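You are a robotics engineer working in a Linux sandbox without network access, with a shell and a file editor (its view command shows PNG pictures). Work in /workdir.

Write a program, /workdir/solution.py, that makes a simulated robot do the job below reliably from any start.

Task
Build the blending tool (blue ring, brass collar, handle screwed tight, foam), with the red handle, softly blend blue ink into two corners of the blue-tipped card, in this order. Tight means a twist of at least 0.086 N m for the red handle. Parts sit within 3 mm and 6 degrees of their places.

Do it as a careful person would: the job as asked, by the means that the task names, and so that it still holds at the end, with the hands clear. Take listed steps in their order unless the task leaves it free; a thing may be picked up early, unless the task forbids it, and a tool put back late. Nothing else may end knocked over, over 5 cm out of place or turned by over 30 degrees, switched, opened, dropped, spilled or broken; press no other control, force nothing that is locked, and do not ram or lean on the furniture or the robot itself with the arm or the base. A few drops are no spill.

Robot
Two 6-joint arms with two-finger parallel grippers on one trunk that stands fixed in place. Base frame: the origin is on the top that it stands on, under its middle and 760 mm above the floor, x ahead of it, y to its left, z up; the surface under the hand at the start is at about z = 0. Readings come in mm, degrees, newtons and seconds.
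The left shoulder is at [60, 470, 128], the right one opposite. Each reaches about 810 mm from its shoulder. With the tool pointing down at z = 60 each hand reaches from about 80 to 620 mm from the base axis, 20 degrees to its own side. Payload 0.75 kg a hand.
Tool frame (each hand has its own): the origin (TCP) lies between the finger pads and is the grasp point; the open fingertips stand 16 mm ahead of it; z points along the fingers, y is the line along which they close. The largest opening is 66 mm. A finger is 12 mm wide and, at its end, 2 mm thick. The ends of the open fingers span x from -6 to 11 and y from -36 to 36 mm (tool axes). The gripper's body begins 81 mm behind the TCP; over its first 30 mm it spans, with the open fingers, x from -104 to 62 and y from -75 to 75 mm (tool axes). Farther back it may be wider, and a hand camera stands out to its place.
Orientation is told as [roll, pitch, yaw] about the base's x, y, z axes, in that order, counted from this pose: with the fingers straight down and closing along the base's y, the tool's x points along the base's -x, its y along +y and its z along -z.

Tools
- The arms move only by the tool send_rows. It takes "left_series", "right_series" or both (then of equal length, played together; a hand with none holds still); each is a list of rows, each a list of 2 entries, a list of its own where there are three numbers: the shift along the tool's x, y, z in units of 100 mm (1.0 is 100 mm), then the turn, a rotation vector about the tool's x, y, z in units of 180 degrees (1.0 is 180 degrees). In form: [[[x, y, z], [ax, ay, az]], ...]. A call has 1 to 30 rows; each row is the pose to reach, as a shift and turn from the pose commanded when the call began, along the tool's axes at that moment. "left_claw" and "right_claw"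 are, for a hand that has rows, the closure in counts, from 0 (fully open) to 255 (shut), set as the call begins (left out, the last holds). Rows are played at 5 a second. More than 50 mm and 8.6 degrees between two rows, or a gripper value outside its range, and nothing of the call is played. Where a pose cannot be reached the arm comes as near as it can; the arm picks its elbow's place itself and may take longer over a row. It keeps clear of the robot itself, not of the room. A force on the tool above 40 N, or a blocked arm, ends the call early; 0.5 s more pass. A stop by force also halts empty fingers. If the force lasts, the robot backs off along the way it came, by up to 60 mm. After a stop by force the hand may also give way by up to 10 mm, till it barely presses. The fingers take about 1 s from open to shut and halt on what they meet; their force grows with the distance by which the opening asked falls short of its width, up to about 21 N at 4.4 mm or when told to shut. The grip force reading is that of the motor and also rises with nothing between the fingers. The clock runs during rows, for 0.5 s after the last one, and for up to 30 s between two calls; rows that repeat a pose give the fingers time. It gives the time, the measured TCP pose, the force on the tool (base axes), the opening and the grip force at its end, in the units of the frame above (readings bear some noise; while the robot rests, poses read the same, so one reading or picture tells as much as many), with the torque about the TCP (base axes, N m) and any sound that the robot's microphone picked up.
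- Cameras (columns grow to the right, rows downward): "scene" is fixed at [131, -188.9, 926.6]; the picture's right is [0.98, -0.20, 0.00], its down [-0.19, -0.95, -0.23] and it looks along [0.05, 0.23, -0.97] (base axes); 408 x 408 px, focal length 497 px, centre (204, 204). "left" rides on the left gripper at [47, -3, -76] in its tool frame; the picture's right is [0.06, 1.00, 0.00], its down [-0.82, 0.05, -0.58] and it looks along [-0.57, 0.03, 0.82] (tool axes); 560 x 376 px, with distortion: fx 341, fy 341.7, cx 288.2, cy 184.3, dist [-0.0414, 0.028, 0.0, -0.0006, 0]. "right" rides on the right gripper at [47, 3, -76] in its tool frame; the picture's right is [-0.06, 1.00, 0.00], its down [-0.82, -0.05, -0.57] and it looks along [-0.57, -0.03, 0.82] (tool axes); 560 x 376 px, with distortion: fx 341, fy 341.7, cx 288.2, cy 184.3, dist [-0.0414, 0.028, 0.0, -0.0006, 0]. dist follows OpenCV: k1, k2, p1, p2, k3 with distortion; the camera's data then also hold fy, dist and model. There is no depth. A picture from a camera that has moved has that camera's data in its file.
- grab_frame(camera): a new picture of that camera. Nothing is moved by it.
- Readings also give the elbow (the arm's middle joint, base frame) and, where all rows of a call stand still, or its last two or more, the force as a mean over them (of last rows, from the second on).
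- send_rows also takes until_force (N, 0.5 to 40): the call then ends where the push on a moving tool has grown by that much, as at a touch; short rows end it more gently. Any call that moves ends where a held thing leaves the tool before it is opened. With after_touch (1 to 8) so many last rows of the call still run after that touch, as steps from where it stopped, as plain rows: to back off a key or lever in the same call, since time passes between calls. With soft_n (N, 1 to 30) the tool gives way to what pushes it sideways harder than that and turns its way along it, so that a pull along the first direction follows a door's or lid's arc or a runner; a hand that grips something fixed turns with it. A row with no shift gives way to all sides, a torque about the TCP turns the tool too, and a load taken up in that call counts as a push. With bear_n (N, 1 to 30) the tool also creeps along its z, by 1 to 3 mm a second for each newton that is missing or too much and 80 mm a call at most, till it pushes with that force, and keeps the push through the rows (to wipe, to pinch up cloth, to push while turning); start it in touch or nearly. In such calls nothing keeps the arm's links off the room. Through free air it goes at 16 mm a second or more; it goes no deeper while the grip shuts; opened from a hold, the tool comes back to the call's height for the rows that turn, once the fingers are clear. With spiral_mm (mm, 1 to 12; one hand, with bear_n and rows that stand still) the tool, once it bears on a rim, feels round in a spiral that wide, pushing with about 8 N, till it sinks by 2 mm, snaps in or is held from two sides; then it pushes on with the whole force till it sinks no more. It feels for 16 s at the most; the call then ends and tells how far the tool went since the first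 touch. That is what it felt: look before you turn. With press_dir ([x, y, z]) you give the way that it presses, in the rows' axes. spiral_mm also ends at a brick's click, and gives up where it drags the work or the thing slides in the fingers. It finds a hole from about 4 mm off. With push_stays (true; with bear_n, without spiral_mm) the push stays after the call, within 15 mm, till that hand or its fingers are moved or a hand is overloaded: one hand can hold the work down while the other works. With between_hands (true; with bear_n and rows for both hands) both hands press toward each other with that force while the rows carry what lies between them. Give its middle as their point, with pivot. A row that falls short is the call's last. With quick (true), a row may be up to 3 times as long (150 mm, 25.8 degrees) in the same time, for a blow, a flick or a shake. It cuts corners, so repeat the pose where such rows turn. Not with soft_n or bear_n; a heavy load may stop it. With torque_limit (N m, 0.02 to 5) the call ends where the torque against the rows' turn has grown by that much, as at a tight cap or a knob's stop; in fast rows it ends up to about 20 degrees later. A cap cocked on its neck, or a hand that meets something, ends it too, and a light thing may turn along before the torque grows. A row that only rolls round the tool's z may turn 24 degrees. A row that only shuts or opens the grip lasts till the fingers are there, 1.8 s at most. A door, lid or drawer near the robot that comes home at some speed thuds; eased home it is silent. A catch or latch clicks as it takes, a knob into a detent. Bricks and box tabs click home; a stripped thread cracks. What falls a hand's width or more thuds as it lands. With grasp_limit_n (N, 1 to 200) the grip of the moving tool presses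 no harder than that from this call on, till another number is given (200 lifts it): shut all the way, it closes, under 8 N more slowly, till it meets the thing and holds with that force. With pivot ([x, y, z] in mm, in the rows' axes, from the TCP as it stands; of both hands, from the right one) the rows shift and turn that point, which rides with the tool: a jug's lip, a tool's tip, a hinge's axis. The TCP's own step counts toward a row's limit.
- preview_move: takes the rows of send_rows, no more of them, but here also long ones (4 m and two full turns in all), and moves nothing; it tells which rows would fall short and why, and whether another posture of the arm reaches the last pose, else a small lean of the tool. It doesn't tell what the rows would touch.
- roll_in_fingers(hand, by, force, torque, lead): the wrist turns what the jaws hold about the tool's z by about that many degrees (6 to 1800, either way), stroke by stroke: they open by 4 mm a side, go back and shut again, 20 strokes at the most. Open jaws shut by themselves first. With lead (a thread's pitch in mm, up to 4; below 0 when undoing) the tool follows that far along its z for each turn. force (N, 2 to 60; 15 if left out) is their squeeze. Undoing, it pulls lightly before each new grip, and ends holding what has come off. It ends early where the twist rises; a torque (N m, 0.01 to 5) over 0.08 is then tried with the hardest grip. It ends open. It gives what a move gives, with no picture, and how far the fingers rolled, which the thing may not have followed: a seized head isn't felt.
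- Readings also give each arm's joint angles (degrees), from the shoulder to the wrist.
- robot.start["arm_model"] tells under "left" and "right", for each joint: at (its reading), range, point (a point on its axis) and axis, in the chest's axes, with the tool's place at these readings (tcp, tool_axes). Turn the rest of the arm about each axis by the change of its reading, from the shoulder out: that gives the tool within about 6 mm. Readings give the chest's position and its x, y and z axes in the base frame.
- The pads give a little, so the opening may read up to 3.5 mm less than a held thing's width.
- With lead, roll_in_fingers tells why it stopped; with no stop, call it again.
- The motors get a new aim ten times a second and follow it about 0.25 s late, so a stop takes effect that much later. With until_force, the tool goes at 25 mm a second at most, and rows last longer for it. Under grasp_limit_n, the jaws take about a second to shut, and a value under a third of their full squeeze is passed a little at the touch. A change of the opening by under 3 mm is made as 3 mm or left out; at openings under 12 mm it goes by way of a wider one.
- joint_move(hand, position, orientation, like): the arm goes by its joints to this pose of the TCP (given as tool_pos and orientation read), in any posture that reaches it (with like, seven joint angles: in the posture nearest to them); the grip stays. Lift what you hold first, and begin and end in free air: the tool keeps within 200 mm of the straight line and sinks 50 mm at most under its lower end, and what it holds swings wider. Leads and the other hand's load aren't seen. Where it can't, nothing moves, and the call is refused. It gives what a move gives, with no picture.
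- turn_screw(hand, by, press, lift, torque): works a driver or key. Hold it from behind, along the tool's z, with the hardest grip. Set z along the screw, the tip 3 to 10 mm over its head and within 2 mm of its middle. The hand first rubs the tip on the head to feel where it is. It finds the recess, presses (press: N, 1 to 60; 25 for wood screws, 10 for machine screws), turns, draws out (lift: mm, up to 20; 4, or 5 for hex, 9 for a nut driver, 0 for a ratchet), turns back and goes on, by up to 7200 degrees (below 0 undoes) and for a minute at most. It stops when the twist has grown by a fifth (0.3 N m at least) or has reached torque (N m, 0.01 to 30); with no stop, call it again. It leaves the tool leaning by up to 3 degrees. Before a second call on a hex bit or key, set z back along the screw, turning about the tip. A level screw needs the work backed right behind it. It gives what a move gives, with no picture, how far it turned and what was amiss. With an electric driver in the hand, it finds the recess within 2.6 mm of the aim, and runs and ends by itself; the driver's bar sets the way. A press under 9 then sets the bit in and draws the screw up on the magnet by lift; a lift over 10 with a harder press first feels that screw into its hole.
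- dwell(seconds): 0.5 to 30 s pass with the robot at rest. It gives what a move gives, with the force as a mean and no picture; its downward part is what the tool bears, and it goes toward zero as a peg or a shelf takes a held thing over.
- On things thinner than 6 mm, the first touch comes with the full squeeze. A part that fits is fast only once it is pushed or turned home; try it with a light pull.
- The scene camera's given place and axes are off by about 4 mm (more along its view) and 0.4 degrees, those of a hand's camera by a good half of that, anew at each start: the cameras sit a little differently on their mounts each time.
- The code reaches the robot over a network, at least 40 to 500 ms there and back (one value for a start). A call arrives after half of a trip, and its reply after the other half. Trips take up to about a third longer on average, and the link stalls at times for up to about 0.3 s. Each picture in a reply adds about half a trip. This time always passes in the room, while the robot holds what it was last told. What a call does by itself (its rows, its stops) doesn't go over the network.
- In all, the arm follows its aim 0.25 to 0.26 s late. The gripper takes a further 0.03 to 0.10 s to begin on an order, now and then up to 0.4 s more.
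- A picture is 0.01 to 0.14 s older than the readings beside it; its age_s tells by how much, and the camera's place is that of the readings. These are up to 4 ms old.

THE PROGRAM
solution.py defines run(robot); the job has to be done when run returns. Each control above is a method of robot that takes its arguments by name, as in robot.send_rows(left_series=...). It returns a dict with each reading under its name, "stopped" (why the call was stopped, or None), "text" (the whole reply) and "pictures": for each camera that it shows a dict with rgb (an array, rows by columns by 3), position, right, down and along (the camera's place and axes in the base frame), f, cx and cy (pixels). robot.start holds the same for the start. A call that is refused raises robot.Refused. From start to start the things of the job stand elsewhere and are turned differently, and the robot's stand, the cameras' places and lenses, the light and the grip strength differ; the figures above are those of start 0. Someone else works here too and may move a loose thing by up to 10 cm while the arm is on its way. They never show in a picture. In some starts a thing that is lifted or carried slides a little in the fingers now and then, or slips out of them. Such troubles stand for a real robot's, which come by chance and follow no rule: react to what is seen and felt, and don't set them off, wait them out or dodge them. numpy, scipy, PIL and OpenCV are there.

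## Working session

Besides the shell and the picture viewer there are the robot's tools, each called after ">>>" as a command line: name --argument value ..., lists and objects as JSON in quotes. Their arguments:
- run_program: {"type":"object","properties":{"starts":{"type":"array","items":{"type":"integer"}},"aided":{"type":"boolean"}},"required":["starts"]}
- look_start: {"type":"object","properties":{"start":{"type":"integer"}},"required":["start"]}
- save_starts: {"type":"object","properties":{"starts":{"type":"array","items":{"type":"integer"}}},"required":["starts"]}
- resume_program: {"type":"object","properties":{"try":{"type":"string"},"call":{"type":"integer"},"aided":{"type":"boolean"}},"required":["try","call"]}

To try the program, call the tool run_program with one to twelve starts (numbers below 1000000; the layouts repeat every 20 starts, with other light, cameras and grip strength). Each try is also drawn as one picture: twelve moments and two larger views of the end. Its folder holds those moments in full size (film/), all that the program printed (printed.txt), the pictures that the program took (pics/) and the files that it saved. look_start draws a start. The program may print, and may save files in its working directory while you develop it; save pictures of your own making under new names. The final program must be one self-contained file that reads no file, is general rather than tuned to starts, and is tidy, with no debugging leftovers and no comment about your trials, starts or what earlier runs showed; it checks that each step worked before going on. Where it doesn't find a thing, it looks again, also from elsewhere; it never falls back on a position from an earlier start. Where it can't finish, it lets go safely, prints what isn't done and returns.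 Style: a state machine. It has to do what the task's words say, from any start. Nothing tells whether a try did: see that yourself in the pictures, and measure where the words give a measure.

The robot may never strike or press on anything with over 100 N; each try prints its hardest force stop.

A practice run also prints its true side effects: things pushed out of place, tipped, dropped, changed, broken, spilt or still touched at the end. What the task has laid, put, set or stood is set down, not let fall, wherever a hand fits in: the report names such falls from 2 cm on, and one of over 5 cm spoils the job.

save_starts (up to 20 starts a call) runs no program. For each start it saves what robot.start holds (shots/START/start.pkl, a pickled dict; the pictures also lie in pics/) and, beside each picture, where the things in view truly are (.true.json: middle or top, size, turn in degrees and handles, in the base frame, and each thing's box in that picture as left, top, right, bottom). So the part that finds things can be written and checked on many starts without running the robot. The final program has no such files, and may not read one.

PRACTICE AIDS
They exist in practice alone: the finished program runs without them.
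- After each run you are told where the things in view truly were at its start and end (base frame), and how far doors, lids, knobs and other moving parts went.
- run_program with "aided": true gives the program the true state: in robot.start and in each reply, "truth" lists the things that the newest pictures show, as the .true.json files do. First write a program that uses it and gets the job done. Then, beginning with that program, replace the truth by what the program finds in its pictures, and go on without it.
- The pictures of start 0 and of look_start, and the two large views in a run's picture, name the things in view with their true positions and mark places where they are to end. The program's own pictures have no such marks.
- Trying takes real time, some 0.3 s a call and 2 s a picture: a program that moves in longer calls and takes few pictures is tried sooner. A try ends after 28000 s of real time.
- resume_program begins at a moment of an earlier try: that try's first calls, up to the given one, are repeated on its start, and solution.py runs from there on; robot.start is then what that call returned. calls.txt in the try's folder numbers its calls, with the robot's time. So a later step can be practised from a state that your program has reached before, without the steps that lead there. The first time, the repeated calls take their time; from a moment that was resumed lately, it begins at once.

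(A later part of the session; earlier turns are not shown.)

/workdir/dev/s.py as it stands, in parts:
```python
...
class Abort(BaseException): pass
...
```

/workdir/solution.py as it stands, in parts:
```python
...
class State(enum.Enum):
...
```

```bash
cd /workdir && cat src/60_hand*
```

```text
# ---------------------------------------------------------------- a hand at work

MOST_PICTURES = 390


class Grip:
    """A part in the fingers: its foot and its axis in the tool's frame, and the opening that holds it."""

    def __init__(self, part, fit, tool, width):
        p, R = tool
        self.part, self.foot, self.axis, self.width = part, R.T @ (fit.foot - p), R.T @ fit.axis, width

    def fit(self, p, R):
        return Fit(p + R @ self.foot, R @ self.axis)

    def upright(self, R, share=1.0):
        """The tool's axes, turned from R so that the part stands upright."""
        return turn_onto(R @ self.axis, UP, share) @ R


class Hand(Arm):
    """An arm that knows the room and what it holds."""

    def __init__(self, robot, hand, room):
        super().__init__(robot, hand)
        self.room, self.grip, self.parked = room, None, False

    def play(self, rows, aim, **options):
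        self.parked = False
        super().play(rows, aim, **options)
        if self.grip and self.width < self.grip.width / 2:
            raise Trouble(f"the {self.grip.part.name} has left the {self.hand} hand")

    def snap(self):
        self.room.pictures += 1
        if self.room.pictures > MOST_PICTURES:
            raise Trouble("it has taken too many pictures")
        return self.robot.grab_frame(camera=self.hand)["pictures"][self.hand]

    def open(self, width):
        self.grip = None
        self.claw(round(255 * max(0.0, 1 - width / 66)))

    def shut(self):
        self.claw(255, 6)

    def relax(self):
        """Stop pushing: aim where the joints are."""
        self.send([self.q + self.lag.mean(0)], 1)

    def plain_shot(self):
        return Shot(self.snap(), self, self.q.copy(), self.width)

    def shoot(self):
        """A shot of the room; it also tells how a held part sits, which is then masked out."""
        shot = self.plain_shot()
        if self.grip:
            self.check_grip(shot)
            shot.hide(self.grip.part.shape.skin(self.grip.fit(*shot.tool), 1.0))
        return shot

    def body(self, p, R, width=None):
        """Points on the hand and its load, were the tool at that pose."""
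        points = p + hand_points(round(width or self.width)) @ R.T
        return np.r_[points, self.grip.part.shape.skin(self.grip.fit(p, R))] if self.grip else points

    def rolled(self, p, R, degrees):
        """The axes R, turned about the fingers so that the last joint reads that angle."""
        for start in (0, 90):
            Q = R @ turn([0, 0, math.radians(start)])
            q = self.posture(p, Q)
            if q is not None:
                return Q @ turn([0, 0, math.radians(degrees) - q[5]])
        raise Trouble(f"the {self.hand} hand cannot reach {np.round(p)}")

    def effort(self, *poses):
        """How awkward the poses are for the arm, from 0 up; infinite if one is out of reach."""
        postures = [self.posture(p, R) for p, R in poses]
        if any(q is None for q in postures):
            return math.inf
        return max(max(0.0, 25 - self.leeway(q)) / 3 + abs(q[5] - self.q[5]) / 2 for q in postures)

    def within_reach(self, p, R):
        for _ in range(30):
            if self.posture(p, R) is not None:
                break
            p = p + 5 * unit(at_height(self.shoulder - p, 0))
        return p

    def route(self, p, R, height, detour):
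        """Joint waypoints up, across and down to a pose, and those of the way across."""
        now, axes = self.pose()
        start = self.within_reach(at_height(now, height), axes) if now[2] < height - 3 else None
        end = self.within_reach(at_height(p, height), R) if p[2] < height - 3 else None
        aside = at_height([max(now[0], p[0], 240), (now[1] + p[1]) / 2 + 40 * self.side], max(now[2], height))
        stops = ([(start, axes, 0)] * (start is not None) + [(aside, axes, 1), (aside, R, 1)] * detour
                 + [(end, R, 1)] * (end is not None) + [(p, R, end is None)])
        path, across = [self.q], []
        for place, turned, sideways in stops:
            leg = self.line(place, turned, *((14.0, 6.0) if self.grip else (30.0, 7.5)), start=path[-1])
            path, across = path + leg + leg[-1:], across + (path[-1:] + leg) * sideways
        return path[1:-1], across

    def travel(self, p, R):
        """Go to a pose, no higher over the table than it takes to pass everything."""
        best = -math.inf, None
        for detour in (False, True):
            for height in range(45, 240, 15):
                try:
                    path, across = self.route(np.asarray(p, float), R, height, detour)
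                except Trouble:
                    continue
                clouds = [self.body(*self.pose(q)) for q in across]
                gap = min(min(self.room.gap(points), points[:, 2].min() - 10) for points in clouds)
                if gap > 10:
                    return self.follow(path)
                best = max(best, (gap, path), key=lambda entry: entry[0])
        if best[0] < 0:
            raise Trouble(f"the {self.hand} hand has no free way to {np.round(p)}")
        return self.follow(best[1])

    def back_off(self, distance):
        """Draw the fingers back along their length."""
        p, R = self.pose()
        self.move(self.within_reach(p - distance * R[:, 2], R), R, step=8)

    def park(self):
        if not self.parked:
            self.travel([300, 480 * self.side, 280], tool_pose(0))
        self.parked = True

    def touch(self, p, R, push):
        """Let the load rest for a moment on something near that pose; the height of the tool there."""
        self.hover(p, R, 10)
        self.lower(p[2] + 2.5, step=5, push=15)
        if not self.lower(p[2] - 8, step=2.0, push=push):
            raise Trouble(f"the {self.grip.part.name} meets nothing")
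        trace("touch", self.pose()[0] - p)
        level = self.pose()[0][2]
        self.rise(level + 8)
        return level

    def rub(self, p, R, reach, depth, onward):
        """Rub lightly about a pose, to and fro, and leave `onward` mm beside it.

        The shoulder dips, and the whole arm swings along the closing line, where the load cannot tip.
        """
        self.hover(p, R, 6)
        down = self.aim + np.clip(self.pose()[0][2] - p[2] + depth, 0, 14) * self.dip()
        course = reach * np.array([0, 0.7, 1, 0.7, 0, -0.7, -1, -0.7, 0]) + np.linspace(0, onward, 9)
        angles = self.q[0] + course / (self.chain.jacobian(self.q)[:3, 0] @ R[:, 1])
        aims = [down] + [np.r_[angle + self.lag[int(angle > last), 0], down[1:]] for last, angle in zip(angles, angles[1:])]
        lifted = aims[-1] + np.eye(6)[1] * (self.lag[0, 1] - self.lag[1, 1]) - 13 * self.dip()
        trace("rub", self.pose()[0] - p)
        self.send(aims + [aims[-1], lifted], 0)
        trace("rub end", self.pose()[0] - p)
        self.rise(p[2] + 5)

    # ------------------------------------------------------------ looking

    def view_pose(self, point, R, distance, off_axis, aside=0.0):
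        """Where the tool must be for its camera to see a point that many degrees off the fingers' direction."""
        way = R @ unit([-math.tan(math.radians(off_axis)), math.tan(math.radians(aside)), 1])
        return point - distance * way - R @ self.mount[0]

    def views(self, point, distance, off_axis, aside, first_yaw=0):
        """The reachable, free poses from which to look at a point, each with its cost, by their yaw."""
        views = {}
        for yaw in range(first_yaw, first_yaw + 360, 30):
            R = tool_pose(yaw)
            for extra in (0, 25, 50, 80):
                p = self.view_pose(point, R, distance + extra, off_axis, aside)
                points = self.body(p, R)
                if self.room.gap(points) > 10 and points[:, 2].min() > 25:
                    views[yaw] = self.effort((p, R)) + extra / 40, p, R
                    break
        return {yaw: view for yaw, view in views.items() if view[0] < math.inf}

    def look_at(self, point, height, attempt=0):
        """Shots of a thing of that height from two sides, past what the hand holds; each attempt takes other sides."""
        point, shots, first = at_height(point, 0.4 * height), [], None
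        for side in (1, -1):
            distance, off_axis, aside = (235, 17, 24 * side) if self.grip else (165 + height / 2, 24 + height / 10, 0)
            views = (self.views(point, distance + 20 * attempt, off_axis, aside, 10 * attempt)
                     or self.views(point, 280, 20 if self.grip else 48, 1.4 * aside))
            if not views:
                raise Trouble(f"the {self.hand} hand cannot look at {np.round(point)}")
            order = sorted(views, key=lambda yaw: views[yaw][0])
            if first is None:
                yaw = first = order[4 * attempt % len(order)]
            else:
                yaw = min(order, key=lambda yaw: views[yaw][0] - 8 * abs(math.sin(math.radians(yaw - first))) * (not self.grip))
            self.travel(*views[yaw][1:])
            shots.append(self.shoot())
        return shots

    def check_grip(self, shot):
        """Measure in a shot how the part sits in the fingers; it may have slid, or swung about the fingertips."""
        part, guess, (p, R) = self.grip.part, self.grip.fit(*shot.tool), shot.tool
        tips = p + 13 * R[:, 2]

        def starts(slides, swings):
            return [Fit(tips + Q @ (guess.foot - tips) + R @ (x, 0, z), Q @ guess.axis)
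                    for Q in (turn(R[:, 1] * math.radians(swing)) for swing in swings) for x in (-2, 0, 2) for z in slides]

        sights = part.held_sights(shot)
        held = best_fit(sights, starts([0], [0]), (2, 0.3, 0.01))
        slid = best_fit(sights, starts([0, 5, 10, 16], [0]), (3, 3, 0.01))
        free = best_fit(sights, starts([0, 5, 10, 16], [-20, -10, 0, 10, 20]), (3, 3, 10))
        trust = 0.01 if part.colour == "red" else 0.06
        fit = max((held.support + 2 * trust, held), (slid.support + trust, slid), (free.support, free), key=lambda entry: entry[0])[1]
        trace("grip", part.name, self.grip.foot, self.grip.axis, *[(Grip(part, f, shot.tool, 0).foot, Grip(part, f, shot.tool, 0).axis, round(float(f.support), 2)) for f in (held, slid, free)], self.width, fits=(shot, part, fit))
        if fit.support < 0.3:
            raise Trouble(f"the {part.name} does not sit in the fingers as it should")
        self.grip = Grip(part, fit, shot.tool, self.width)

    # ------------------------------------------------------------ taking and putting down

    def choose_grasp(self, part, options):
        """The best of several (cost, place, axes, opening), or None, after its score; each is raised clear of the ground."""
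        best = -90.0, None
        for cost, p, R, width in options:
            points = p + hand_points(round(width)) @ R.T
            rise = max(0.0, (self.room.level(points) - points[:, 2]).max() - 0.5)
            score = self.room.ease(points + rise * UP, part) - cost - 4 * rise if rise < 2.5 else -math.inf
            if score > best[0]:
                score -= self.effort((p, R), (p - 40 * R[:, 2], R), (p + 50 * UP, R))
                best = max(best, (score, (p + rise * UP, R, width)), key=lambda entry: entry[0])
        return best

    def take(self, part, fit, grasp, stand_off, widths):
        p, R, width = grasp
        self.open(width)
        self.travel(p - stand_off * R[:, 2], R)
        self.close_on(part, fit, p, R, widths)
        del self.room.fits[part]

    def close_on(self, part, fit, p, R, widths):
        """Take a last look at a part from close by, go to the grasp, and close the fingers."""
        shot = self.shoot()
        starts = [fit, scan([shot.unmasked()], part.shape, fit, 10, "red")] if part is HANDLE else [fit]
        seen = max((refine(part.held_sights(shot), start, (3, 2, 1.5, 1, 0.7, 0.5), (3, 0.05, 0.01)) for start in starts),
                   key=lambda found: found.support)
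        trace("last look", part.name, seen.foot - fit.foot, seen.support, fits=(shot, part, seen))
        if seen.support < 0.35 or norm(seen.foot - fit.foot) > 4.5 * len(starts):
            raise Trouble(f"the {part.name} is no longer where it was")
        p = p + seen.foot - fit.foot
        self.home_in(p, R, TCP, 0.5, 2.0, 2, push=10)
        trace("at", self.pose()[0] - p)
        if self.pose()[0][2] > p[2] + 3:
            raise Trouble(f"the fingers came to rest short of the {part.name}")
        self.shut()
        trace("width", self.width)
        if not widths[0] < self.width < widths[1]:
            raise Trouble(f"the fingers did not close on the {part.name} as they should")
        self.grip = Grip(part, seen, self.pose(), self.width)
        self.grip.foot[1], self.grip.axis = 0.0, unit(self.grip.axis * [1, 0, 1])

    def lift(self, distance):
        p, R = self.pose()
        self.move(self.within_reach(p + distance * UP, R), R, step=7)

    def resting_poses(self, spot):
        """Poses that put the held part on a spot: upright if the hand may lean so far, a disc as nearly so as it can."""
        shape, points = self.grip.part.shape, hand_points(round(self.width))
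        for yaw in range(0, 360, 30):
            for share in np.linspace(1, 0, 21) if shape.height < 30 else (1.0, 0.95, 0.9, 0.0):
                R = self.grip.upright(tool_pose(yaw), share)
                skin = shape.skin(self.grip.fit(np.zeros(3), R))
                p = spot - at_height(skin.mean(0), skin[:, 2].min())
                if ((p + points @ R.T)[:, 2] > np.where(points[:, 2] > -8, -0.8, 8.0)).all():
                    yield p, R
                    break

    def free_spots(self, near, hands):
        """Bare places near a point that these hands reach, the best first."""
        ranked = []
        for x in range(140, 440, 20):
            for y in range(-380, 460, 20):
                spot = np.array([x, y, 0.0])
                reaches = [norm((spot - hand.shoulder)[:2]) for hand in hands]
                if 200 < min(reaches) and max(reaches) < 555:
                    gap = min(self.room.gap(spot[None]), self.room.places[CARD].beyond(spot) if CARD in self.room.places else 99)
                    ranked.append((min(gap, 55) - norm((spot - near)[:2]) / 12 - max(0, 190 - math.hypot(x, y)), spot))
        return [spot for _, spot in sorted(ranked, key=lambda entry: -entry[0])[:10]]

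    def put_down(self, near=None, also=None, unsure=3.0):
        """Set the held part on a free spot; `unsure` is how much lower than thought it may hang."""
        part, best = self.grip.part, (-math.inf, None)
        for rank, spot in enumerate(self.free_spots(self.pose()[0] if near is None else near, [self, also or self])):
            for p, R in self.resting_poses(spot):
                score = self.room.ease(self.body(p, R, self.width + 20)) - rank
                if score > best[0]:
                    score -= self.effort((p, R), (p + 45 * UP, R), (p - 45 * R[:, 2], R))
                    if part.colour == "red" and self.grip.fit(p, R).tilt > 45:
                        score += self.choose_grasp(part, lying_grasps(part, self.grip.fit(p, R)))[0]
                    best = max(best, (score, (p, R)), key=lambda entry: entry[0])
        if best[1] is None:
            raise Trouble(f"there is no free place for the {part.name}")
        p, R = best[1]
        trace("put", self.grip.part.name, best[0], p, R[:, 2], "tilt", self.grip.fit(p, R).tilt)
        self.travel(p + (unsure + 20) * UP, R)
        self.move(p + (unsure + 3) * UP, R, step=5)
        if not self.lower(p[2] + 2, step=5, push=10, straight=True):
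            self.lower(p[2] - 7, step=2.0, push=3.5, straight=True)
        trace("sunk", self.pose()[0] - p)
        self.let_go(self.width + 18)

    def let_go(self, width):
        """Open the fingers on a part that rests, and leave it."""
        part, fit = self.grip.part, self.grip.fit(*self.pose())
        top = (self.grip.foot + part.shape.height * self.grip.axis)[2]
        self.relax()
        self.open(width)
        self.back_off(26 - min(top, 0.0))
        self.room.note(part, fit)
```

```bash
cd /workdir && sed -n 75,325p src/80_job.py
```

```text
            return State.GIVE_UP
        return self.state if self.state in (State.CALIBRATE, State.SURVEY) else State.INSPECT

    def secure(self):
        for _ in range(4):
            try:
                for hand in sorted((self.left, self.right), key=lambda hand: hand.grip is not None):
                    self.empty(hand)
                return True
            except self.faults as trouble:
                print(f"Trouble with emptying the hands: {trouble}")
        return False

    def empty(self, hand):
        hand.read(self.robot.dwell(seconds=0.5))
        if hand.grip and hand.width < hand.grip.width / 2:
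            self.room.fits[hand.grip.part] = Fit(at_height(hand.pose()[0], 0))
            hand.grip = None
        if hand.grip:
            self.use(hand).lift(30)
            hand.put_down(unsure=35.0 if hand.grip.part.shape.height > 50 else 8.0)
        elif not hand.parked:
            hand.open(max(34.0, hand.width + 10))
            if hand.pose()[0][2] < 150:
                hand.back_off(50)

    def finish(self):
        for hand in (self.left, self.right):
            try:
                hand.park()
            except self.faults as trouble:
                print(f"Could not park the {hand.hand} hand: {trouble}")
        step = STACKS.index(self.stack)
        steps = {"the blue ring": step >= 1, "the brass collar": step >= 2, "the red handle, screwed tight": self.tight,
                 "the foam": step >= 4, "two blended corners": self.patches == [],
                 "standing the tool on the table": self.state is State.DONE}
        missing = [name for name, done in steps.items() if not done]
        print("Not done: " + "; ".join(missing) if missing else "The job is done.")

    # ------------------------------------------------------------ finding things

    def use(self, hand):
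        """Make room for one hand by parking the other."""
        (self.left if hand is self.right else self.right).park()
        return hand

    def look_around(self, hand, places):
        self.use(hand)
        if not hand.grip and hand.width < 60:
            hand.open(66)
        shots = []
        for x, y, yaw in places:
            hand.travel(hand.within_reach(np.array([x, y, 220.0]), tool_pose(yaw, -10)), tool_pose(yaw, -10))
            shots.append(hand.shoot())
        return shots

    def nearest_hand(self, point):
        return self.right if norm((point - self.right.shoulder)[:2]) < 590 else self.left

    def examine(self, parts, point, attempt=0, hand=None):
        """Look closely at a place; the one of these parts that lies near it, with its fit, or None."""
        hand = self.use(hand or self.nearest_hand(point))
        if not hand.grip and hand.width < 50:
            hand.open(66)
        shots = hand.look_at(point, max(part.shape.height for part in parts), attempt)
        found = [(fit, part) for part in parts for fit in part.find(shots, point, 120)[:1]]
        fit, part = max(found, key=lambda entry: entry[0].support, default=(Fit(point), None))
        trace("examine", point, [(part.name, fit.foot, round(fit.tilt), round(float(fit.support), 2)) for fit, part in found], fits=part and (shots, part, fit))
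        if fit.support < 0.4:
            return None
        for other in parts:
            self.room.fits.pop(other, None)
        self.room.note(part, fit)
        return part, fit

    def locate(self, parts, hand=None):
        """Find one of these parts: first where it was last, then all over the table."""
        known = [part.middle(self.room.fits[part]) for part in parts if part in self.room.fits]
        searches = [(self.right, self.SURVEY_VIEWS), (self.left, self.SURVEY_VIEWS),
                    (self.right, self.WIDER_VIEWS), (self.left, self.WIDER_VIEWS)]
        for attempt in range(len(searches) + 1):
            for point in known:
                for again in range(3):
                    found = self.examine(parts, point, attempt + again, hand)
                    if not found:
                        break
                    part, fit = found
                    if fit.support > 0.55 and norm((part.middle(fit) - point)[:2]) < 25:
                        return found
                    point = part.middle(fit)
            if attempt < len(searches) and hand in (None, searches[attempt][0]):
                searcher, views = searches[attempt]
                shots = self.look_around(searcher, views[searcher.hand])
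                fits = [(fit.support, part.middle(fit)) for part in parts for fit in part.find(shots, WORK_MIDDLE, 700)[:2]]
                known = [point for support, point in sorted(fits, key=lambda entry: -entry[0])[:2] if support > 0.3]
        raise Trouble(f"the {parts[0].name} is not to be found")

    def find_slab(self, slab, shots):
        """Enter the place of a slab if the shots show it; of several cards, the one with a blue corner."""
        places = slab.find(shots)
        if slab is CARD:
            tints = {place: np.nan_to_num(corner_tints(shots, place)).max() for place in places}
            places = sorted((place for place in places if tints[place] > 0.06), key=tints.get, reverse=True)
        if places:
            place, before = places[0], self.room.places.get(slab, places[0])
            self.room.note_slab(Place(slab, place.centre, place.yaw + 180 * (place.axes[0] @ before.axes[0] < 0)))
        return bool(places)

    def watch(self, slab, point, attempt=0):
        """Shots of the card or the pad around a point; None if it had gone and was found elsewhere."""
        shots = self.use(self.left).look_at(point, 0, attempt)
        place = max((slab.track(shots, self.room.places[slab], reach) for reach in (14, 30)), key=lambda found: found.support)
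        trace("watch", slab.name, place.centre, place.yaw, place.support, fits=(shots, slab, place))
        if place.support > 0.5:
            self.room.note_slab(place)
            return shots
        for views in (self.SURVEY_VIEWS, self.WIDER_VIEWS):
            shots += self.look_around(self.left, views["left"])
            if self.find_slab(slab, shots):
                return None
        raise Trouble(f"the {slab.name} is not to be found")

    # ------------------------------------------------------------ the states

    def calibrate(self):
        """Fit each arm's errors to the grain of the table, and bring both arms into one frame."""
        shift = 25.0 * self.failures[State.CALIBRATE]
        for hand in (self.right, self.left):
            self.use(hand)
            agreed = []
            for yaw, lean, tip, distance in self.CALIBRATION_VIEWS:
                yaw, tip = -hand.side * yaw, -hand.side * tip
                R = turn(heading(yaw) * math.radians(tip)) @ tool_pose(yaw, lean)
                hand.move(hand.view_pose(np.array([270, (60 + shift) * hand.side, 0]), R, distance, 22), R)
                agreed.append(self.calibration.add(View(hand.snap(), hand, hand.q.copy())))
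            self.overview[hand.hand] = []
            for x, y, yaw in self.SURVEY_VIEWS[hand.hand]:
                hand.move([x, y, 220], tool_pose(yaw, -10))
                self.overview[hand.hand].append(View(hand.snap(), hand, hand.q.copy()))
                agreed.append(self.calibration.add(self.overview[hand.hand][-1]))
            trace(hand.hand, np.array(agreed, int), np.degrees(hand.error[6:12]))
            if sum(agreed) < 8:
                raise Trouble(f"the {hand.hand} camera's views do not agree")
        if not self.calibration.join():
            raise Trouble("the two cameras' views do not agree")
        return State.SURVEY

    def survey(self):
        """Chart the table, and note roughly where the job's things lie."""
        shots = {hand: [Shot(view.picture, view.arm, view.q, 66) for view in views] for hand, views in self.overview.items()}
        everything = [Shot(view.picture, view.arm, view.q, 66) for view in self.calibration.views]
        self.room.chart(everything)
        for slab, hand in ((FELT, self.right), (CARD, self.left), (PAD, self.left)):
            if not self.find_slab(slab, shots[hand.hand]):
                shots[hand.hand] += self.look_around(hand, self.WIDER_VIEWS[hand.hand])
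                self.room.chart(everything + shots["left"] + shots["right"])
                if not self.find_slab(slab, shots[hand.hand]):
                    raise Trouble(f"the {slab.name} is not to be found")
        for place in list(self.room.places.values()):
            self.room.note_slab(place)
        self.blue_corner = np.nanargmax(corner_tints(shots["left"], self.room.places[CARD]))
        for part in (HEAD, RING, COLLAR, HANDLE, FOAM):
            for fit in part.find(shots["right"], WORK_MIDDLE, 700)[:1]:
                self.room.note(part, fit)
        trace({part.name: fit.foot for part, fit in self.room.fits.items()})
        self.calibration = self.overview = None
        return State.INSPECT

    def inspect(self):
        """See how far the tool is built, and go on from there."""
        step = STACKS.index(self.stack)
        self.stack, fit = self.locate(STACKS[3:] if self.tight else STACKS[max(step - 1, 0):min(step + 2, 4)])
        if fit.tilt > 1:
            self.stand_up(self.stack, fit)
            return State.INSPECT
        if self.stack is WITH_HANDLE:
            return State.FOAM if self.tight else State.TIGHTEN if self.turns > SCREW_TURNS - 0.5 else State.SCREW
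        if self.stack is WITH_FOAM:
            return State.DONE if self.patches == [] else State.HAND_OVER
        return {HEAD: State.RING, WITH_RING: State.COLLAR, WITH_COLLAR: State.STAND}[self.stack]

    def ring(self):
        return self.add_washer(RING, HEAD_TOP)

    def collar(self):
        return self.add_washer(COLLAR, RING_TOP)

    def add_washer(self, part, seat):
        """Take a washer, laying it flat first if need be, and lower it over the stud."""
        hand = self.right
        for _ in range(4):
            fit = self.locate([part])[1]
            holder = self.pick(part, fit, disc_grasps(part, fit), 14.0, 2 * part.shape.radius + np.array([-4, 1]))
            if holder.grip.axis[2] > 0:
                holder.grip.foot, holder.grip.axis = holder.grip.foot + part.shape.height * holder.grip.axis, -holder.grip.axis
            holder.lift(25)
            if holder is hand and angle_between(hand.grip.axis, -UP) < 20:
                break
            holder.put_down(also=hand)
        else:
            raise Trouble(f"the {part.name} does not lie flat")
        self.onto_stud(0.0, seat)
        self.room.fits.pop(self.stack)
        hand.let_go(hand.width + 11)
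        self.stack = STACKS[STACKS.index(self.stack) + 1]
        self.room.fits[self.stack] = Fit(at_height(self.room.fits.pop(part).foot, 0))
        return State.INSPECT

    def pick(self, part, fit, options, stand_off, widths, hands=None):
        """Take a part with the first hand that has a grasp for it."""
        options = list(options)
        for hand in hands or (self.right, self.left):
            grasp = hand.choose_grasp(part, options)[1]
            trace("grasp", part.name, hand.hand, grasp and (grasp[0], grasp[1][:, 2], grasp[2]))
            if grasp:
                self.use(hand).take(part, fit, grasp, stand_off, widths)
                return hand
        raise Trouble(f"there is no room to grasp the {part.name}")

    def onto_stud(self, roll, seat):
        """Lower the part in the right hand over the stud, down to the height `seat` over the head's foot."""
        hand, stack, R = self.right, self.room.fits[self.stack], None

        def goal(height):
            return stack.at(height) - R @ hand.grip.foot

        for nudge in self.STUD_NUDGES:
            if R is None:
                R = self.stud_axes(stack, roll)
                hand.travel(goal(STUD_TOP + 26), R)
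            shot = hand.shoot()
            seen = refine(self.stack.sights([shot]), stack, (3, 2, 1.5, 1, 0.7, 0.5), (3, 0.05, 0.01))
            trace("stud", seen.foot - stack.foot, seen.support, fits=(shot, self.stack, seen))
            if seen.support < 0.55 and self.clings(shot):
                hand.move(goal(STUD_TOP + 4), R, step=5)
                hand.lower(stack.at(STUD_TOP - 10)[2], hand.grip.foot, step=2.0, push=3.5, straight=True)
                return
            if seen.support < 0.55 or norm(seen.foot - stack.foot) > 4:
                stack, R = self.locate([self.stack], hand)[1], None
                continue
            self.room.fits[self.stack] = seen
            R, foot = hand.grip.upright(R), hand.grip.foot
            stack = Fit(seen.foot + R[:, :2] @ nudge)
            hand.home_in(goal(STUD_TOP), R, foot, 2.0, 0.5, 3)
            trace("over", R.T @ (hand.locus(foot)[0] - seen.at(STUD_TOP)))
            hand.lower(stack.at(STUD_TOP - 5)[2], foot, step=1.8, push=3.5, toward=stack.at(STUD_TOP))
            height = hand.locus(foot)[0][2] - stack.foot[2]
            trace("height", height, R.T @ (hand.locus(foot)[0] - seen.at(height)))
            if height < STUD_TOP - 2.4:
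                if seat < STUD_TOP - 8:
                    hand.follow(hand.line(goal(seat + 4), R, 3), free=False)
```

```bash
cd /workdir && cat src/20_arm.py src/75_patch.py; cat dev/mk.sh; ls runs | tail -20
```

```text
# ---------------------------------------------------------------- the arms

class Chain:
    """The nominal kinematics of one arm."""
    JOINTS = [0, 1, 3, 4, 5, 6]

    def __init__(self, start, hand):
        model, chest = start["arm_model"][hand], np.array(start["chest position"])
        self.home = np.radians(model["at"])[self.JOINTS]
        self.limits = np.radians(model["range"])[self.JOINTS]
        self.points = np.array(model["point"])[self.JOINTS] + chest
        self.axes = np.array([unit(model["axis"][j]) for j in self.JOINTS])
        self.tcp = np.array(model["tcp"]) + chest
        self.tool = nearest_rotation(np.array(model["tool_axes"]).T)

    def links(self, q):
        R, t, points, axes = np.eye(3), np.zeros(3), [], []
        for point, axis, angle in zip(self.points, self.axes, q - self.home):
            points.append(R @ point + t)
            axes.append(R @ axis)
            step = turn(axis * angle)
            t, R = t + R @ (point - step @ point), R @ step
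        return R @ self.tcp + t, R @ self.tool, np.array(points), np.array(axes)

    def forward(self, q):
        return self.links(q)[:2]

    def jacobian(self, q):
        p, _, points, axes = self.links(q)
        return np.vstack([np.cross(axes, p - points).T, axes.T])

    def inverse(self, p, R, q):
        """Joint angles for a pose, searched from q; None if it is not reached."""
        q = np.array(q, float)
        for _ in range(40):
            now, axes_now, points, axes = self.links(q)
            error = np.r_[p - now, 200 * turn_of(R @ axes_now.T)]
            if np.abs(error).max() < 0.005:
                return q
            J = np.vstack([np.cross(axes, now - points).T, 200 * axes.T])
            step = np.linalg.solve(J.T @ J + np.eye(6), J.T @ error)
            q += step * min(1.0, 0.3 / np.abs(step).max())
        return None


class Arm:
    """One arm, moved in true coordinates.

    `error` holds what the calibration found: the shift and turn of the arm's foot, the zero
    of each joint, and the shift and turn of the camera on its mount. Friction lets a joint
    trail its aim, so the aim is set ahead by the lag that the joint showed in that direction.
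    """
    PLAY = np.radians([0.15, 0.8, 0.35, 0.18, 0.2, 0.2])
    ERROR_SPREAD = np.r_[10, 10, 3, np.radians([0.5, 0.5, 0.5, 1, 1, 1.5, 3, 3, 4]),
                         2, 2, 2, np.radians([0.3, 0.3, 0.3])]

    def __init__(self, robot, hand):
        self.robot, self.hand = robot, hand
        self.side = 1 if hand == "left" else -1
        self.chain = Chain(robot.start, hand)
        self.shoulder = self.chain.points[1]
        self.error = np.zeros(18)
        self.q = self.chain.home.copy()
        self.read(robot.start)
        self.aim = self.q.copy()
        self.lag = np.array([-self.PLAY, self.PLAY])
        picture = robot.start["pictures"][hand]
        p, R = self.chain.forward(self.q)
        self.mount = R.T @ (picture["position"] - p), R.T @ picture_axes(picture)

    def read(self, reply):
        self.reply = reply
        rough = np.radians(reply[self.hand + "_joint angles"])[Chain.JOINTS]
        q = self.chain.inverse(np.array(reply[self.hand + "_tool_pos"]),
                               read_rotation(reply[self.hand + "_orientation"]), rough)
        self.q = rough if q is None or np.abs(q - rough).max() > 0.01 else q
        self.width = reply[self.hand + "_width"]

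    def pose(self, q=None, error=None):
        """The true place and axes of the tool."""
        error = self.error if error is None else error
        p, R = self.chain.forward((self.q if q is None else q) + error[6:12])
        foot, lean = self.chain.points[0], turn(error[3:6])
        return lean @ (p - foot) + foot + error[:3], lean @ R

    def camera_pose(self, q, error=None):
        error = self.error if error is None else error
        p, R = self.pose(q, error)
        return p + R @ (self.mount[0] + error[12:15]), R @ turn(error[15:]) @ self.mount[1]

    def solve(self, p, R, near):
        """Joint readings at which the tool truly has that pose."""
        foot, lean = self.chain.points[0], turn(self.error[3:6])
        q = self.chain.inverse(lean.T @ (p - foot - self.error[:3]) + foot, lean.T @ R, near + self.error[6:12])
        if q is None:
            raise Trouble(f"the {self.hand} hand cannot reach {np.round(p)}")
        return q - self.error[6:12]

    def leeway(self, q):
        """Degrees from the nearest joint limit; a stretched elbow counts as one."""
        limits = self.chain.limits
        return math.degrees(min((q - limits[:, 0]).min(), (limits[:, 1] - q).min(), q[2] - math.radians(14)))

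    def posture(self, p, R):
        """The joint readings for a pose with the elbow up and the wrist unflipped, or None."""
        away = at_height(p - 200 * R[:, 2] - self.shoulder, 0)
        swing = math.radians(bearing(away)) * self.chain.axes[0][2]
        q = np.array([swing, 0.0, math.radians(90), 0.0, math.radians(90), 0.0])
        _, upright, _, axes = self.chain.links(q)
        tipped = turn(np.cross(upright[:, 2], R[:, 2])) @ upright
        q[5] = turn_of(R @ tipped.T) @ axes[5]
        try:
            q = self.solve(p, R, q)
        except Trouble:
            return None
        q[5] = (q[5] + math.pi) % (2 * math.pi) - math.pi
        return q if self.leeway(q) > 3 and q[4] > math.radians(8) else None

    def line(self, p, R, step=30.0, degrees=7.0, start=None):
        """Joint waypoints along a straight line to a pose; the wrist rolls the way its range allows."""
        q = self.q if start is None else start
        p0, R0 = self.pose(q)
        goal = self.posture(p, R)
        if goal is None:
            raise Trouble(f"the {self.hand} hand cannot reach {np.round(p)}")
        roll = goal[5] - q[5]
        unrolled = self.pose(goal - np.eye(6)[5] * roll)[1]
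        w = turn_of(unrolled @ R0.T)
        spin = turn_of(unrolled.T @ self.pose(goal - np.eye(6)[5] * roll + np.eye(6)[5] * 0.1)[1]) * 10 * roll
        total = max(norm(w + R0 @ spin), norm(w + R @ spin))
        n = max(1, math.ceil(max(norm(p - p0) / step, math.degrees(total) / degrees)))
        path = []
        for k in range(1, n + 1):
            q = self.solve(p0 + (p - p0) * k / n, turn(w * k / n) @ R0 @ turn(spin * k / n), q)
            if self.leeway(q) < 1.5:
                raise Trouble(f"the {self.hand} hand has no way to {np.round(p)}")
            path.append(q)
        return path

    def play(self, rows, aim, **options):
        self.read(self.robot.send_rows(**{self.hand + "_series": rows}, **options))
        self.aim = aim.copy()
        if self.reply["stopped"]:
            self.aim = self.q + self.lag.mean(0)
            raise Trouble(f"the {self.hand} hand was stopped: {self.reply['stopped']}")

    def send(self, aims, rest=2, **options):
        """Play joint aims as rows, splitting steps that are too long for one row."""
        fine, last = [], self.aim
        for aim in aims:
            (p0, R0), (p1, R1) = self.chain.forward(last), self.chain.forward(aim)
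            swing = max(norm(turn_of(R0.T @ R1)), abs(aim[5] - last[5]) - np.abs(aim - last)[:5].sum())
            n = math.ceil(max(norm(p1 - p0) / 46, math.degrees(swing) / 8.2, 1))
            fine += [last + (aim - last) * k / n for k in range(1, n + 1)]
            last = aim
        fine += [last] * rest
        for first in range(0, len(fine), 20):
            p0, R0 = self.chain.forward(self.aim)
            poses = [self.chain.forward(aim) for aim in fine[first:first + 20]]
            rows = [[(R0.T @ (p - p0) / 100).tolist(), (turn_of(R0.T @ R) / math.pi).tolist()] for p, R in poses]
            self.play(rows, fine[first:first + 20][-1], **options)

    def roll(self, degrees, pace=22.0):
        """Turn the tool about its own z, by up to `pace` degrees a row."""
        while abs(degrees) > 0.01:
            part = float(np.clip(degrees, -176, 176))
            n = math.ceil(abs(part) / pace)
            rows = [[[0, 0, 0], [0, 0, part * k / n / 180]] for k in range(1, n + 1)]
            self.play(rows, self.aim + np.eye(6)[5] * math.radians(part))
            degrees -= part

    def follow(self, path, free=True, rest=2):
        """Run along joint waypoints, leading each joint by its lag."""
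        aims, last, lead, way = [], self.q, self.aim - self.q, np.zeros(6)
        for q in path:
            step = q - last
            way = np.where(np.abs(step) > 3e-4, np.sign(step), way)
            lead = np.where(way > 0, self.lag[1], np.where(way < 0, self.lag[0], lead))
            aims.append(q + lead)
            last = q
        before = self.q
        self.send(aims, rest)
        if free:
            self.learn_lag(way, self.q - before)

    def learn_lag(self, way, moved):
        seen = self.aim - self.q
        for j in np.nonzero((way != 0) & (np.abs(moved) > 0.002))[0]:
            k = int(way[j] > 0)
            change = np.clip(seen[j] - self.lag[k, j], -0.01, 0.01)
            self.lag[k, j] += 0.45 * change
            self.lag[1 - k, j] += 0.25 * change

    def move(self, p, R, step=30.0, degrees=7.0):
        self.follow(self.line(np.asarray(p, float), R, step, degrees))

    def shift(self, by):
        """Move the aim by a short step, leaving each joint's lead as it is."""
        p, R = self.pose()
        self.send([self.aim + self.solve(p + by, R, self.q) - self.q], 1)

    def locus(self, point, q=None):
        """Where a point of the tool is, and how it moves with each joint."""
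        p, R = self.pose(q)
        J = self.chain.jacobian((self.q if q is None else q) + self.error[6:12])
        return p + R @ point, J[:3] + np.cross(J[3:].T, R @ point).T

    def steer(self, goal, point, along=None):
        """The wrist's step that leaves a point of the tool off its goal in one direction only, and the miss that it mends.

        That direction is the one in which the shoulder moves the point, unless `along` names another.
        """
        now, J = self.locus(point)
        step = np.linalg.solve(np.c_[J[:, 3:5], J[:, 1] if along is None else along], goal - now)[:2]
        return np.r_[0, 0, 0, np.clip(step, -0.03, 0.03), 0], norm(J[:, 3:5] @ step)

    def trim(self, goal, point, tolerance, tries, along=None):
        for _ in range(tries):
            step, miss = self.steer(goal, point, along)
            if miss > tolerance:
                self.send([self.aim + 0.85 * step], 1)

    def dip(self, point=TCP, q=None):
        """The shoulder's step that lowers a point of the tool by a millimetre."""
        return -np.eye(6)[1] / self.locus(point, q)[1][2, 1]

    def hover(self, p, R, above):
        """Come to rest over a pose, at a place from where the shoulder alone can lower the tool into it."""
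        goal = self.solve(p, R, self.q)
        dip = self.dip(q=goal)
        path = self.line(*self.pose(goal - (above + 6) * dip), step=7)
        self.follow(path + [goal - (above + 3) * dip, goal - above * dip])

    def lower(self, height, point=TCP, step=4.0, push=4.0, toward=None, straight=False):
        """Feel the way down, by the shoulder or straight, till a point of the tool is at that height.

        Meanwhile the wrist steers the point `toward` a goal, if there is one. Tells whether it came
        to rest on something first, that is, stayed `push` mm behind its aim.
        """
        behind = 0.0
        while behind < push:
            now = self.locus(point)[0][2]
            if now < height + 0.7:
                return False
            drop = min(step, 0.7 * (now - height) + 0.3 + 0.3 * behind)
            if straight:
                self.shift(-drop * UP)
            else:
                steering, miss = (0.0, 0.0) if toward is None else self.steer(toward, point)
                self.send([self.aim + drop * self.dip(point) + 0.6 * steering * (miss > 0.35)], 1)
            sunk = now - self.locus(point)[0][2]
            behind = 0.0 if straight and sunk > drop / 2 else max(0.0, behind + drop - sunk)
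        return True

    def rise(self, height):
        """Raise the tool by the shoulder alone till it is at that height."""
        for _ in range(5):
            short, before = height - self.pose()[0][2], self.q
            if short < 0:
                return
            aim = self.aim.copy()
            aim[1] = min(aim[1], self.q[1] + self.lag[0, 1])
            self.send([aim - (short + 3) * self.dip()], 1)
            self.learn_lag(-np.eye(6)[1], self.q - before)

    def home_in(self, p, R, point, above, tolerance, tries, push=6.0):
        """Come down to `above` mm over a pose, again and again till a point of the tool is well in line with its place."""
        goal = p + R @ point
        self.hover(p, R, above + 10)
        for attempt in range(tries):
            if attempt:
                self.follow([self.q - height * self.dip(point) for height in (13, 10, 7)])
            blocked = self.lower(goal[2] + above, point, step=3.5, push=push, toward=goal)
            miss = self.steer(goal, point)[1]
            trace("homing", attempt, miss, self.locus(point)[0][2] - goal[2])
            if blocked or miss < tolerance:
                return

    def claw(self, counts, rest=4, **options):
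        self.send([self.aim], rest, **{self.hand + "_claw": int(counts)}, **options)



# ---------------------------------------------------------------- blending

class Patch:
    """The ink on one corner of the card."""
    # The tint that is aimed at, the least and most that a rub should add to it, and how far a rub goes to each side.
    WANTED, GAINS, REACH = 0.39, (0.011, 0.028), 6.5

    def __init__(self, index):
        self.index, self.tint, self.spots, self.new_rubs = index, 0.0, 0, 0

    @property
    def done(self):
        return self.tint >= self.WANTED * (0.93 if self.spots < 64 else 0.7)

    def frame(self, card):
        """The corner's tip and the way into the card."""
        return card.at(CORNERS[self.index] * CARD.half), -unit(CORNERS[self.index] @ card.axes)

    def next_spot(self, card):
        """The next of a series of spots that cover a fan, more densely toward the tip."""
        u, v = (self.spots * 0.7548777 + 0.5) % 1, (self.spots * 0.5698403 + 0.5) % 1
        self.spots += 1
        tip, inward = self.frame(card)
        depth = -3 + 35 * u ** 1.5
        return tip + depth * inward + (2 * v - 1) * (7 + 0.9 * depth) * np.cross(UP, inward)
cd /workdir; cat src/*.py dev/ck.py dev/viz.py > dev/s.py
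cat src/*.py dev/ck.py > solution.py
if [ -n "$1" ]; then echo "RESUME='$1'" >> solution.py; fi
if [ -n "$2" ]; then cat $2 >> solution.py; fi
python -m py_compile solution.py
052_start70
052_start73
052_start75
052_start77
053_start70
053_start73
053_start75
053_start77
054_start82
054_start83
054_start84
054_start91
054_start94
054_start98
055_start100
055_start105
055_start106
055_start107
055_start109
055_start112
```

```bash
cd /workdir && ls runs/055_start112 && sed -n 335,365p runs/055_start112/calls.txt | cut -c1-400; cat runs/055_start112/printed.txt | head -30; cat dev/ck.py
```

```text
calls.txt
film
film.png
pics
printed.txt
solution.py
335 576.9 s send_rows
336 577.0 s grab_frame
337 580.0 s send_rows
338 581.1 s send_rows
339 582.1 s send_rows
340 584.6 s send_rows
341 586.3 s send_rows
342 589.4 s send_rows
343 589.5 s grab_frame
344 593.2 s send_rows
345 594.2 s send_rows
346 595.3 s send_rows
347 596.4 s send_rows
348 597.4 s send_rows
349 598.5 s send_rows
350 599.5 s send_rows
351 600.6 s send_rows
352 602.6 s send_rows
353 606.2 s send_rows
354 607.9 s send_rows
355 609.0 s send_rows
356 610.0 s send_rows
357 611.1 s send_rows
358 612.1 s send_rows
359 614.0 s send_rows
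360 616.0 s send_rows
361 618.9 s send_rows
362 620.6 s send_rows
363 620.8 s grab_frame
364 624.4 s send_rows
365 624.5 s grab_frame
The handle is tight: its twist rose by 0.18 N m.
Trouble with blending two corners: it makes no headway
Not done: two blended corners; standing the tool on the table


import pickle, time, os
np.set_printoptions(precision=2,suppress=True,linewidth=250,legacy='1.25')
RESUME=None
LIMIT_T,LIMIT_F=2300,5
class Abort(BaseException): pass
ROBOT=None
class Rec:
    """dev wrapper: logs every call"""
    def __init__(s,robot):
        s._r=robot; s.start=robot.start; s.Refused=robot.Refused; s.log=[]; s.n=0; s.T={}; s.t=0; s.eat(robot.start)
    def eat(s,o):
        s.t=o.get('time_s',s.t)
        for t in o.get('truth',[]): s.T[t['name']]=t
        for l in o.get('text','').split('\n'):
            if ('sound' in l or 'heard' in l) and 'none' not in l.lower(): trace('SOUND',s.n,l[:150])
    def __getattr__(s,name):
        f=getattr(s._r,name)
        def g(**kw):
            s.n+=1; o=f(**kw); s.eat(o); return o
        return g
CONST={k:v for k,v in list(globals().items()) if isinstance(v,(Part,Slab))}
class Pk(pickle.Pickler):
    def persistent_id(s,o):
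        if isinstance(o,Rec): return 'robot'
        if isinstance(o,(Part,Slab)): return [k for k,v in CONST.items() if v is o][0]
        if isinstance(o,State): return 'State.'+o.name
    def reducer_override(s,o):
        if isinstance(o,type) or type(o).__name__ not in globals() or not isinstance(globals()[type(o).__name__],type) or isinstance(o,Rotation): return NotImplemented
        return (dict,(),None,None,iter([('__cls__',type(o).__name__),('d',{k:v for k,v in o.__dict__.items() if k not in('grain','maps','image','free','colour','foreign')})]))
def revive(o,memo):
    if isinstance(o,dict) and '__cls__' in o:
        if id(o) not in memo:
            c=globals()[o['__cls__']]; x=memo[id(o)]=c.__new__(c)
            x.__dict__.update({k:revive(v,memo) for k,v in o['d'].items()})
            if c is View: x.grain=None
            if c is Room: x.foreign=None; x.__dict__.setdefault('pictures',0)
            if c is Shot: x.prepare()
        return memo[id(o)]
    if isinstance(o,collections.Counter): return o
    if isinstance(o,dict): return {k:revive(v,memo) for k,v in o.items()}
    if isinstance(o,(list,tuple)): return type(o)(revive(v,memo) for v in o)
    return o
def dump(name,o): Pk(open(name,'wb')).dump(o)
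def load(name,robot=None):
    u=type('U',(pickle.Unpickler,),{'persistent_load':lambda s,p:robot if p=='robot' else eval(p)})(open(name,'rb')); raw=u.load(); return revive(raw,{})
def show(a): return '%.2f'%a if isinstance(a,(float,np.floating)) else str(a).replace('array','')
LOG=[]
def trace(*a,fits=None):
    line=' '.join(map(show,a))
    if fits and ROBOT: line+=f' #{len(ROBOT.log)}'; ROBOT.log.append((line,fits))
    LOG.append(line)
    if ROBOT: open('trace.txt','a').write(line+'\n')
    elif os.environ.get('TRACE'): print(line)
def mark(job):
    r=job.robot
    T=' '.join(f"{k[-4:]}{np.array(r.T[k]['centre'],int).tolist()}t{r.T[k]['tilt']}y{r.T[k]['yaw']:.0f}".replace(' ','') for k in('wooden head','blue ring','brass collar','red handle','fresh foam disc') if k in r.T)
    trace(f'== {job.state.name} call {r.n} t{r.t:.0f} p{job.room.pictures}',T)
    if r.t>LIMIT_T or sum(job.failures.values())>=LIMIT_F: raise Abort()
    if job.state not in(State.CALIBRATE,State.SURVEY): dump(f'ck{r.n}.pkl',(r.n,r.T,job))
_print=print
def print(*a,**k):
    _print(*a,**k)
    if ROBOT: trace('!!',*a)
import sys
MOVES=[]
_send=Arm.send
def send_logged(a,aims,rest=3,**o):
    q0=a.q.copy()
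    try: _send(a,aims,rest,**o)
    finally:
        f=sys._getframe(1); names=[]
        while f and len(names)<6: names.append(f.f_code.co_name); f=f.f_back
        r=a.reply; MOVES.append(dict(n=ROBOT and ROBOT.n,hand=a.hand,by=[n for n in names if n!='send'],q0=q0,aims=np.array(aims[-3:]),rest=rest,q=a.q.copy(),lag=a.lag.copy(),pose=a.pose(),J=a.chain.jacobian(a.q),F=r.get(a.hand+'_ft_force'),w=a.width,load=getattr(a,'grip',None) and a.grip.part.name))
Arm.send=send_logged
def run(robot):
    global ROBOT
    ROBOT=robot=Rec(robot)
    try:
        if RESUME:
            robot.n,T,job=load('/workdir/runs/'+RESUME+'.pkl',robot); robot.T={**T,**robot.T}
        else: job=Job(robot)
        job.run(); trace('== end call',robot.n)
    except Abort: trace('ABORT')
    finally: dump('log.pkl',robot.log); pickle.dump(MOVES,open('moves.pkl','wb'))
```

```bash
cd /workdir && cat > tmp/x_stop.py <<'EOF'
_mark=mark
def mark(job):
    _mark(job)
    if job.state is State.HAND_OVER: raise Abort()
EOF
sh dev/mk.sh "" tmp/x_stop.py && tail -5 solution.py
```

```text
    finally: dump('log.pkl',robot.log); pickle.dump(MOVES,open('moves.pkl','wb'))
_mark=mark
def mark(job):
    _mark(job)
    if job.state is State.HAND_OVER: raise Abort()
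```

>>> run_program --starts '[112,106]' --aided true

```text
start 112: the program ran to its end; ended at 637 s after 377 calls; force stops 0; side effects: none; picture: runs/056_start112/film.png
truly, at the start (base frame, mm): wooden head middle [193.0, -101.0, 22.0], turned -11.0 degrees; blue ring middle [173.0, -162.0, 4.0], turned -86.0 degrees; brass collar middle [349.0, -220.0, 4.0], turned -150.0 degrees; fresh foam disc middle [278.0, -174.0, 12.0], turned -90.0 degrees; red handle middle [297.0, -99.0, 9.0], turned -62.0 degrees; white card with a blue corner middle [289.0, 127.0, 1.0], its own corners [[220.0, 181.0, 0.0], [219.0, 73.0, 0.0], [359.0, 72.0, 0.0], [359.0, 180.0, 0.0]], 100% lying open; blending tool for blue ink middle [303.0, 44.0, 13.0], turned -84.0 degrees; blue foam pad middle [342.0, 49.0, 19.0], turned -84.0 degrees; heat tool switch middle [355.0, -436.0, 55.0], turned to -12.0 degrees (shut -12.0, open 12.0); craft heat tool middle [296.0, -435.0, 25.0], turned -90.0 degrees; black ink pad lid middle [504.0, -15.0, 12.0], turned -106.0 degrees; rubber roller middle [335.0, -320.0, 16.0], turned to 1.8 degrees (shut 0.0, open 360.0); black ink pad middle [504.0, -15.0, 8.0], turned -106.0 degrees; blending parts board middle [252.0, -200.0, 9.0], turned 90.0 degrees; embosser lever middle [268.0, -640.0, 115.0], turned to -0.0 degrees (shut 0.0, open 33.0); teal ink pad lid middle [500.0, 110.0, 12.0], turned -87.0 degrees
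truly, at the end (base frame, mm): wooden head middle [307.0, -21.0, 28.0], turned -124.0 degrees; blue ring middle [307.0, -21.0, 29.0], turned 67.0 degrees; brass collar middle [307.0, -21.0, 37.0], turned 137.0 degrees; fresh foam disc middle [308.0, -21.0, 3.0], turned -71.0 degrees; red handle middle [307.0, -21.0, 69.0], turned -123.0 degrees; white card with a blue corner middle [289.0, 127.0, 1.0], its own corners [[220.0, 181.0, 0.0], [219.0, 73.0, 0.0], [359.0, 72.0, 0.0], [359.0, 180.0, 0.0]], 100% lying open; blending tool for blue ink middle [303.0, 44.0, 13.0], turned -84.0 degrees; blue foam pad middle [342.0, 49.0, 19.0], turned -84.0 degrees; blending parts board middle [252.0, -200.0, 9.0], turned 90.0 degrees; black ink pad lid middle [504.0, -15.0, 12.0], turned -106.0 degrees; black ink pad middle [504.0, -15.0, 8.0], turned -106.0 degrees; ink roller middle [267.0, -320.0, 7.0], turned -90.0 degrees; rubber stamp middle [505.0, -150.0, 12.0], turned -76.0 degrees; rubber roller middle [335.0, -320.0, 16.0], turned to 1.8 degrees (shut 0.0, open 360.0); blue ink pad lid middle [365.0, 326.0, 7.0], turned -94.0 degrees; teal ink pad lid middle [500.0, 110.0, 12.0], turned -87.0 degrees
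truly, parts that move: heat tool switch turns from -12 (shut) to 12 (open) degrees: -12 at the start, -12 to -12 on the way, -12 at the end; rubber roller turns from 0 (shut) to 360 (open) degrees: 1.8 at the start, 1.8 to 1.8 on the way, 1.8 at the end; embosser lever turns from 0 (shut) to 33 (open) degrees: -0 at the start, -0 to -0 on the way, -0 at the end; embosser die slides from 0 (shut) to 8 (open) mm: -0 at the start, -0 to -0 on the way, -0 at the end
The handle is tight: its twist rose by 0.18 N m.

start 106: the program ran to its end; ended at 793 s after 429 calls; force stops 0; side effects: none; picture: runs/056_start106/film.png
truly, at the start (base frame, mm): wooden head middle [251.0, -59.0, 22.0], turned 91.0 degrees; blue ring middle [189.0, -64.0, 4.0], turned -79.0 degrees; brass collar middle [300.0, -62.0, 4.0], turned 48.0 degrees; fresh foam disc middle [278.0, -124.0, 12.0], turned -90.0 degrees; red handle middle [363.0, -155.0, 9.0], turned 8.0 degrees; white card with a blue corner middle [289.0, 177.0, 1.0], its own corners [[220.0, 231.0, 0.0], [219.0, 123.0, 0.0], [359.0, 122.0, 0.0], [359.0, 230.0, 0.0]], 100% lying open; blending tool for blue ink middle [303.0, 94.0, 13.0], turned -84.0 degrees; blue foam pad middle [342.0, 99.0, 19.0], turned -84.0 degrees; heat tool switch middle [355.0, -386.0, 55.0], turned to -12.0 degrees (shut -12.0, open 12.0); blending parts board middle [252.0, -150.0, 9.0], turned 90.0 degrees; craft heat tool middle [296.0, -385.0, 25.0], turned -90.0 degrees; rubber roller middle [335.0, -270.0, 16.0], turned to 1.8 degrees (shut 0.0, open 360.0); black ink pad lid middle [504.0, 35.0, 12.0], turned -106.0 degrees; black ink pad middle [504.0, 35.0, 8.0], turned -106.0 degrees; rubber stamp middle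 [505.0, -100.0, 12.0], turned -76.0 degrees; craft heat tool cord middle [521.0, -447.0, 8.0]
truly, at the end (base frame, mm): wooden head middle [277.0, -18.0, 28.0], turned -62.0 degrees; blue ring middle [276.0, -19.0, 29.0], turned 60.0 degrees; brass collar middle [276.0, -18.0, 37.0], turned -49.0 degrees; fresh foam disc middle [277.0, -18.0, 3.0], turned -88.0 degrees; red handle middle [277.0, -18.0, 69.0], turned 142.0 degrees; white card with a blue corner middle [289.0, 177.0, 1.0], its own corners [[220.0, 231.0, 0.0], [219.0, 123.0, 0.0], [359.0, 122.0, 0.0], [359.0, 230.0, 0.0]], 100% lying open; blending tool for blue ink middle [303.0, 94.0, 13.0], turned -84.0 degrees; blue foam pad middle [342.0, 99.0, 19.0], turned -84.0 degrees; blending parts board middle [252.0, -150.0, 9.0], turned 90.0 degrees; blue ink pad middle [304.0, 295.0, 8.0], turned -30.0 degrees; black ink pad lid middle [504.0, 35.0, 12.0], turned -106.0 degrees; black ink pad middle [504.0, 35.0, 8.0], turned -106.0 degrees; teal ink pad lid middle [500.0, 160.0, 12.0], turned -87.0 degrees; teal ink pad middle [500.0, 160.0, 8.0], turned -87.0 degrees; rubber stamp middle [505.0, -100.0, 12.0], turned -76.0 degrees; ink roller middle [267.0, -270.0, 7.0], turned -90.0 degrees
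truly, parts that move: heat tool switch turns from -12 (shut) to 12 (open) degrees: -12 at the start, -12 to -12 on the way, -12 at the end; rubber roller turns from 0 (shut) to 360 (open) degrees: 1.8 at the start, 1.8 to 1.8 on the way, 1.8 at the end; mister trigger turns from 0 (shut) to 22 (open) degrees: -0 at the start, -0 to -0 on the way, -0 at the end
Trouble with standing the handle up: the red handle is no longer where it was
The handle is tight: its twist rose by 0.13 N m.
```

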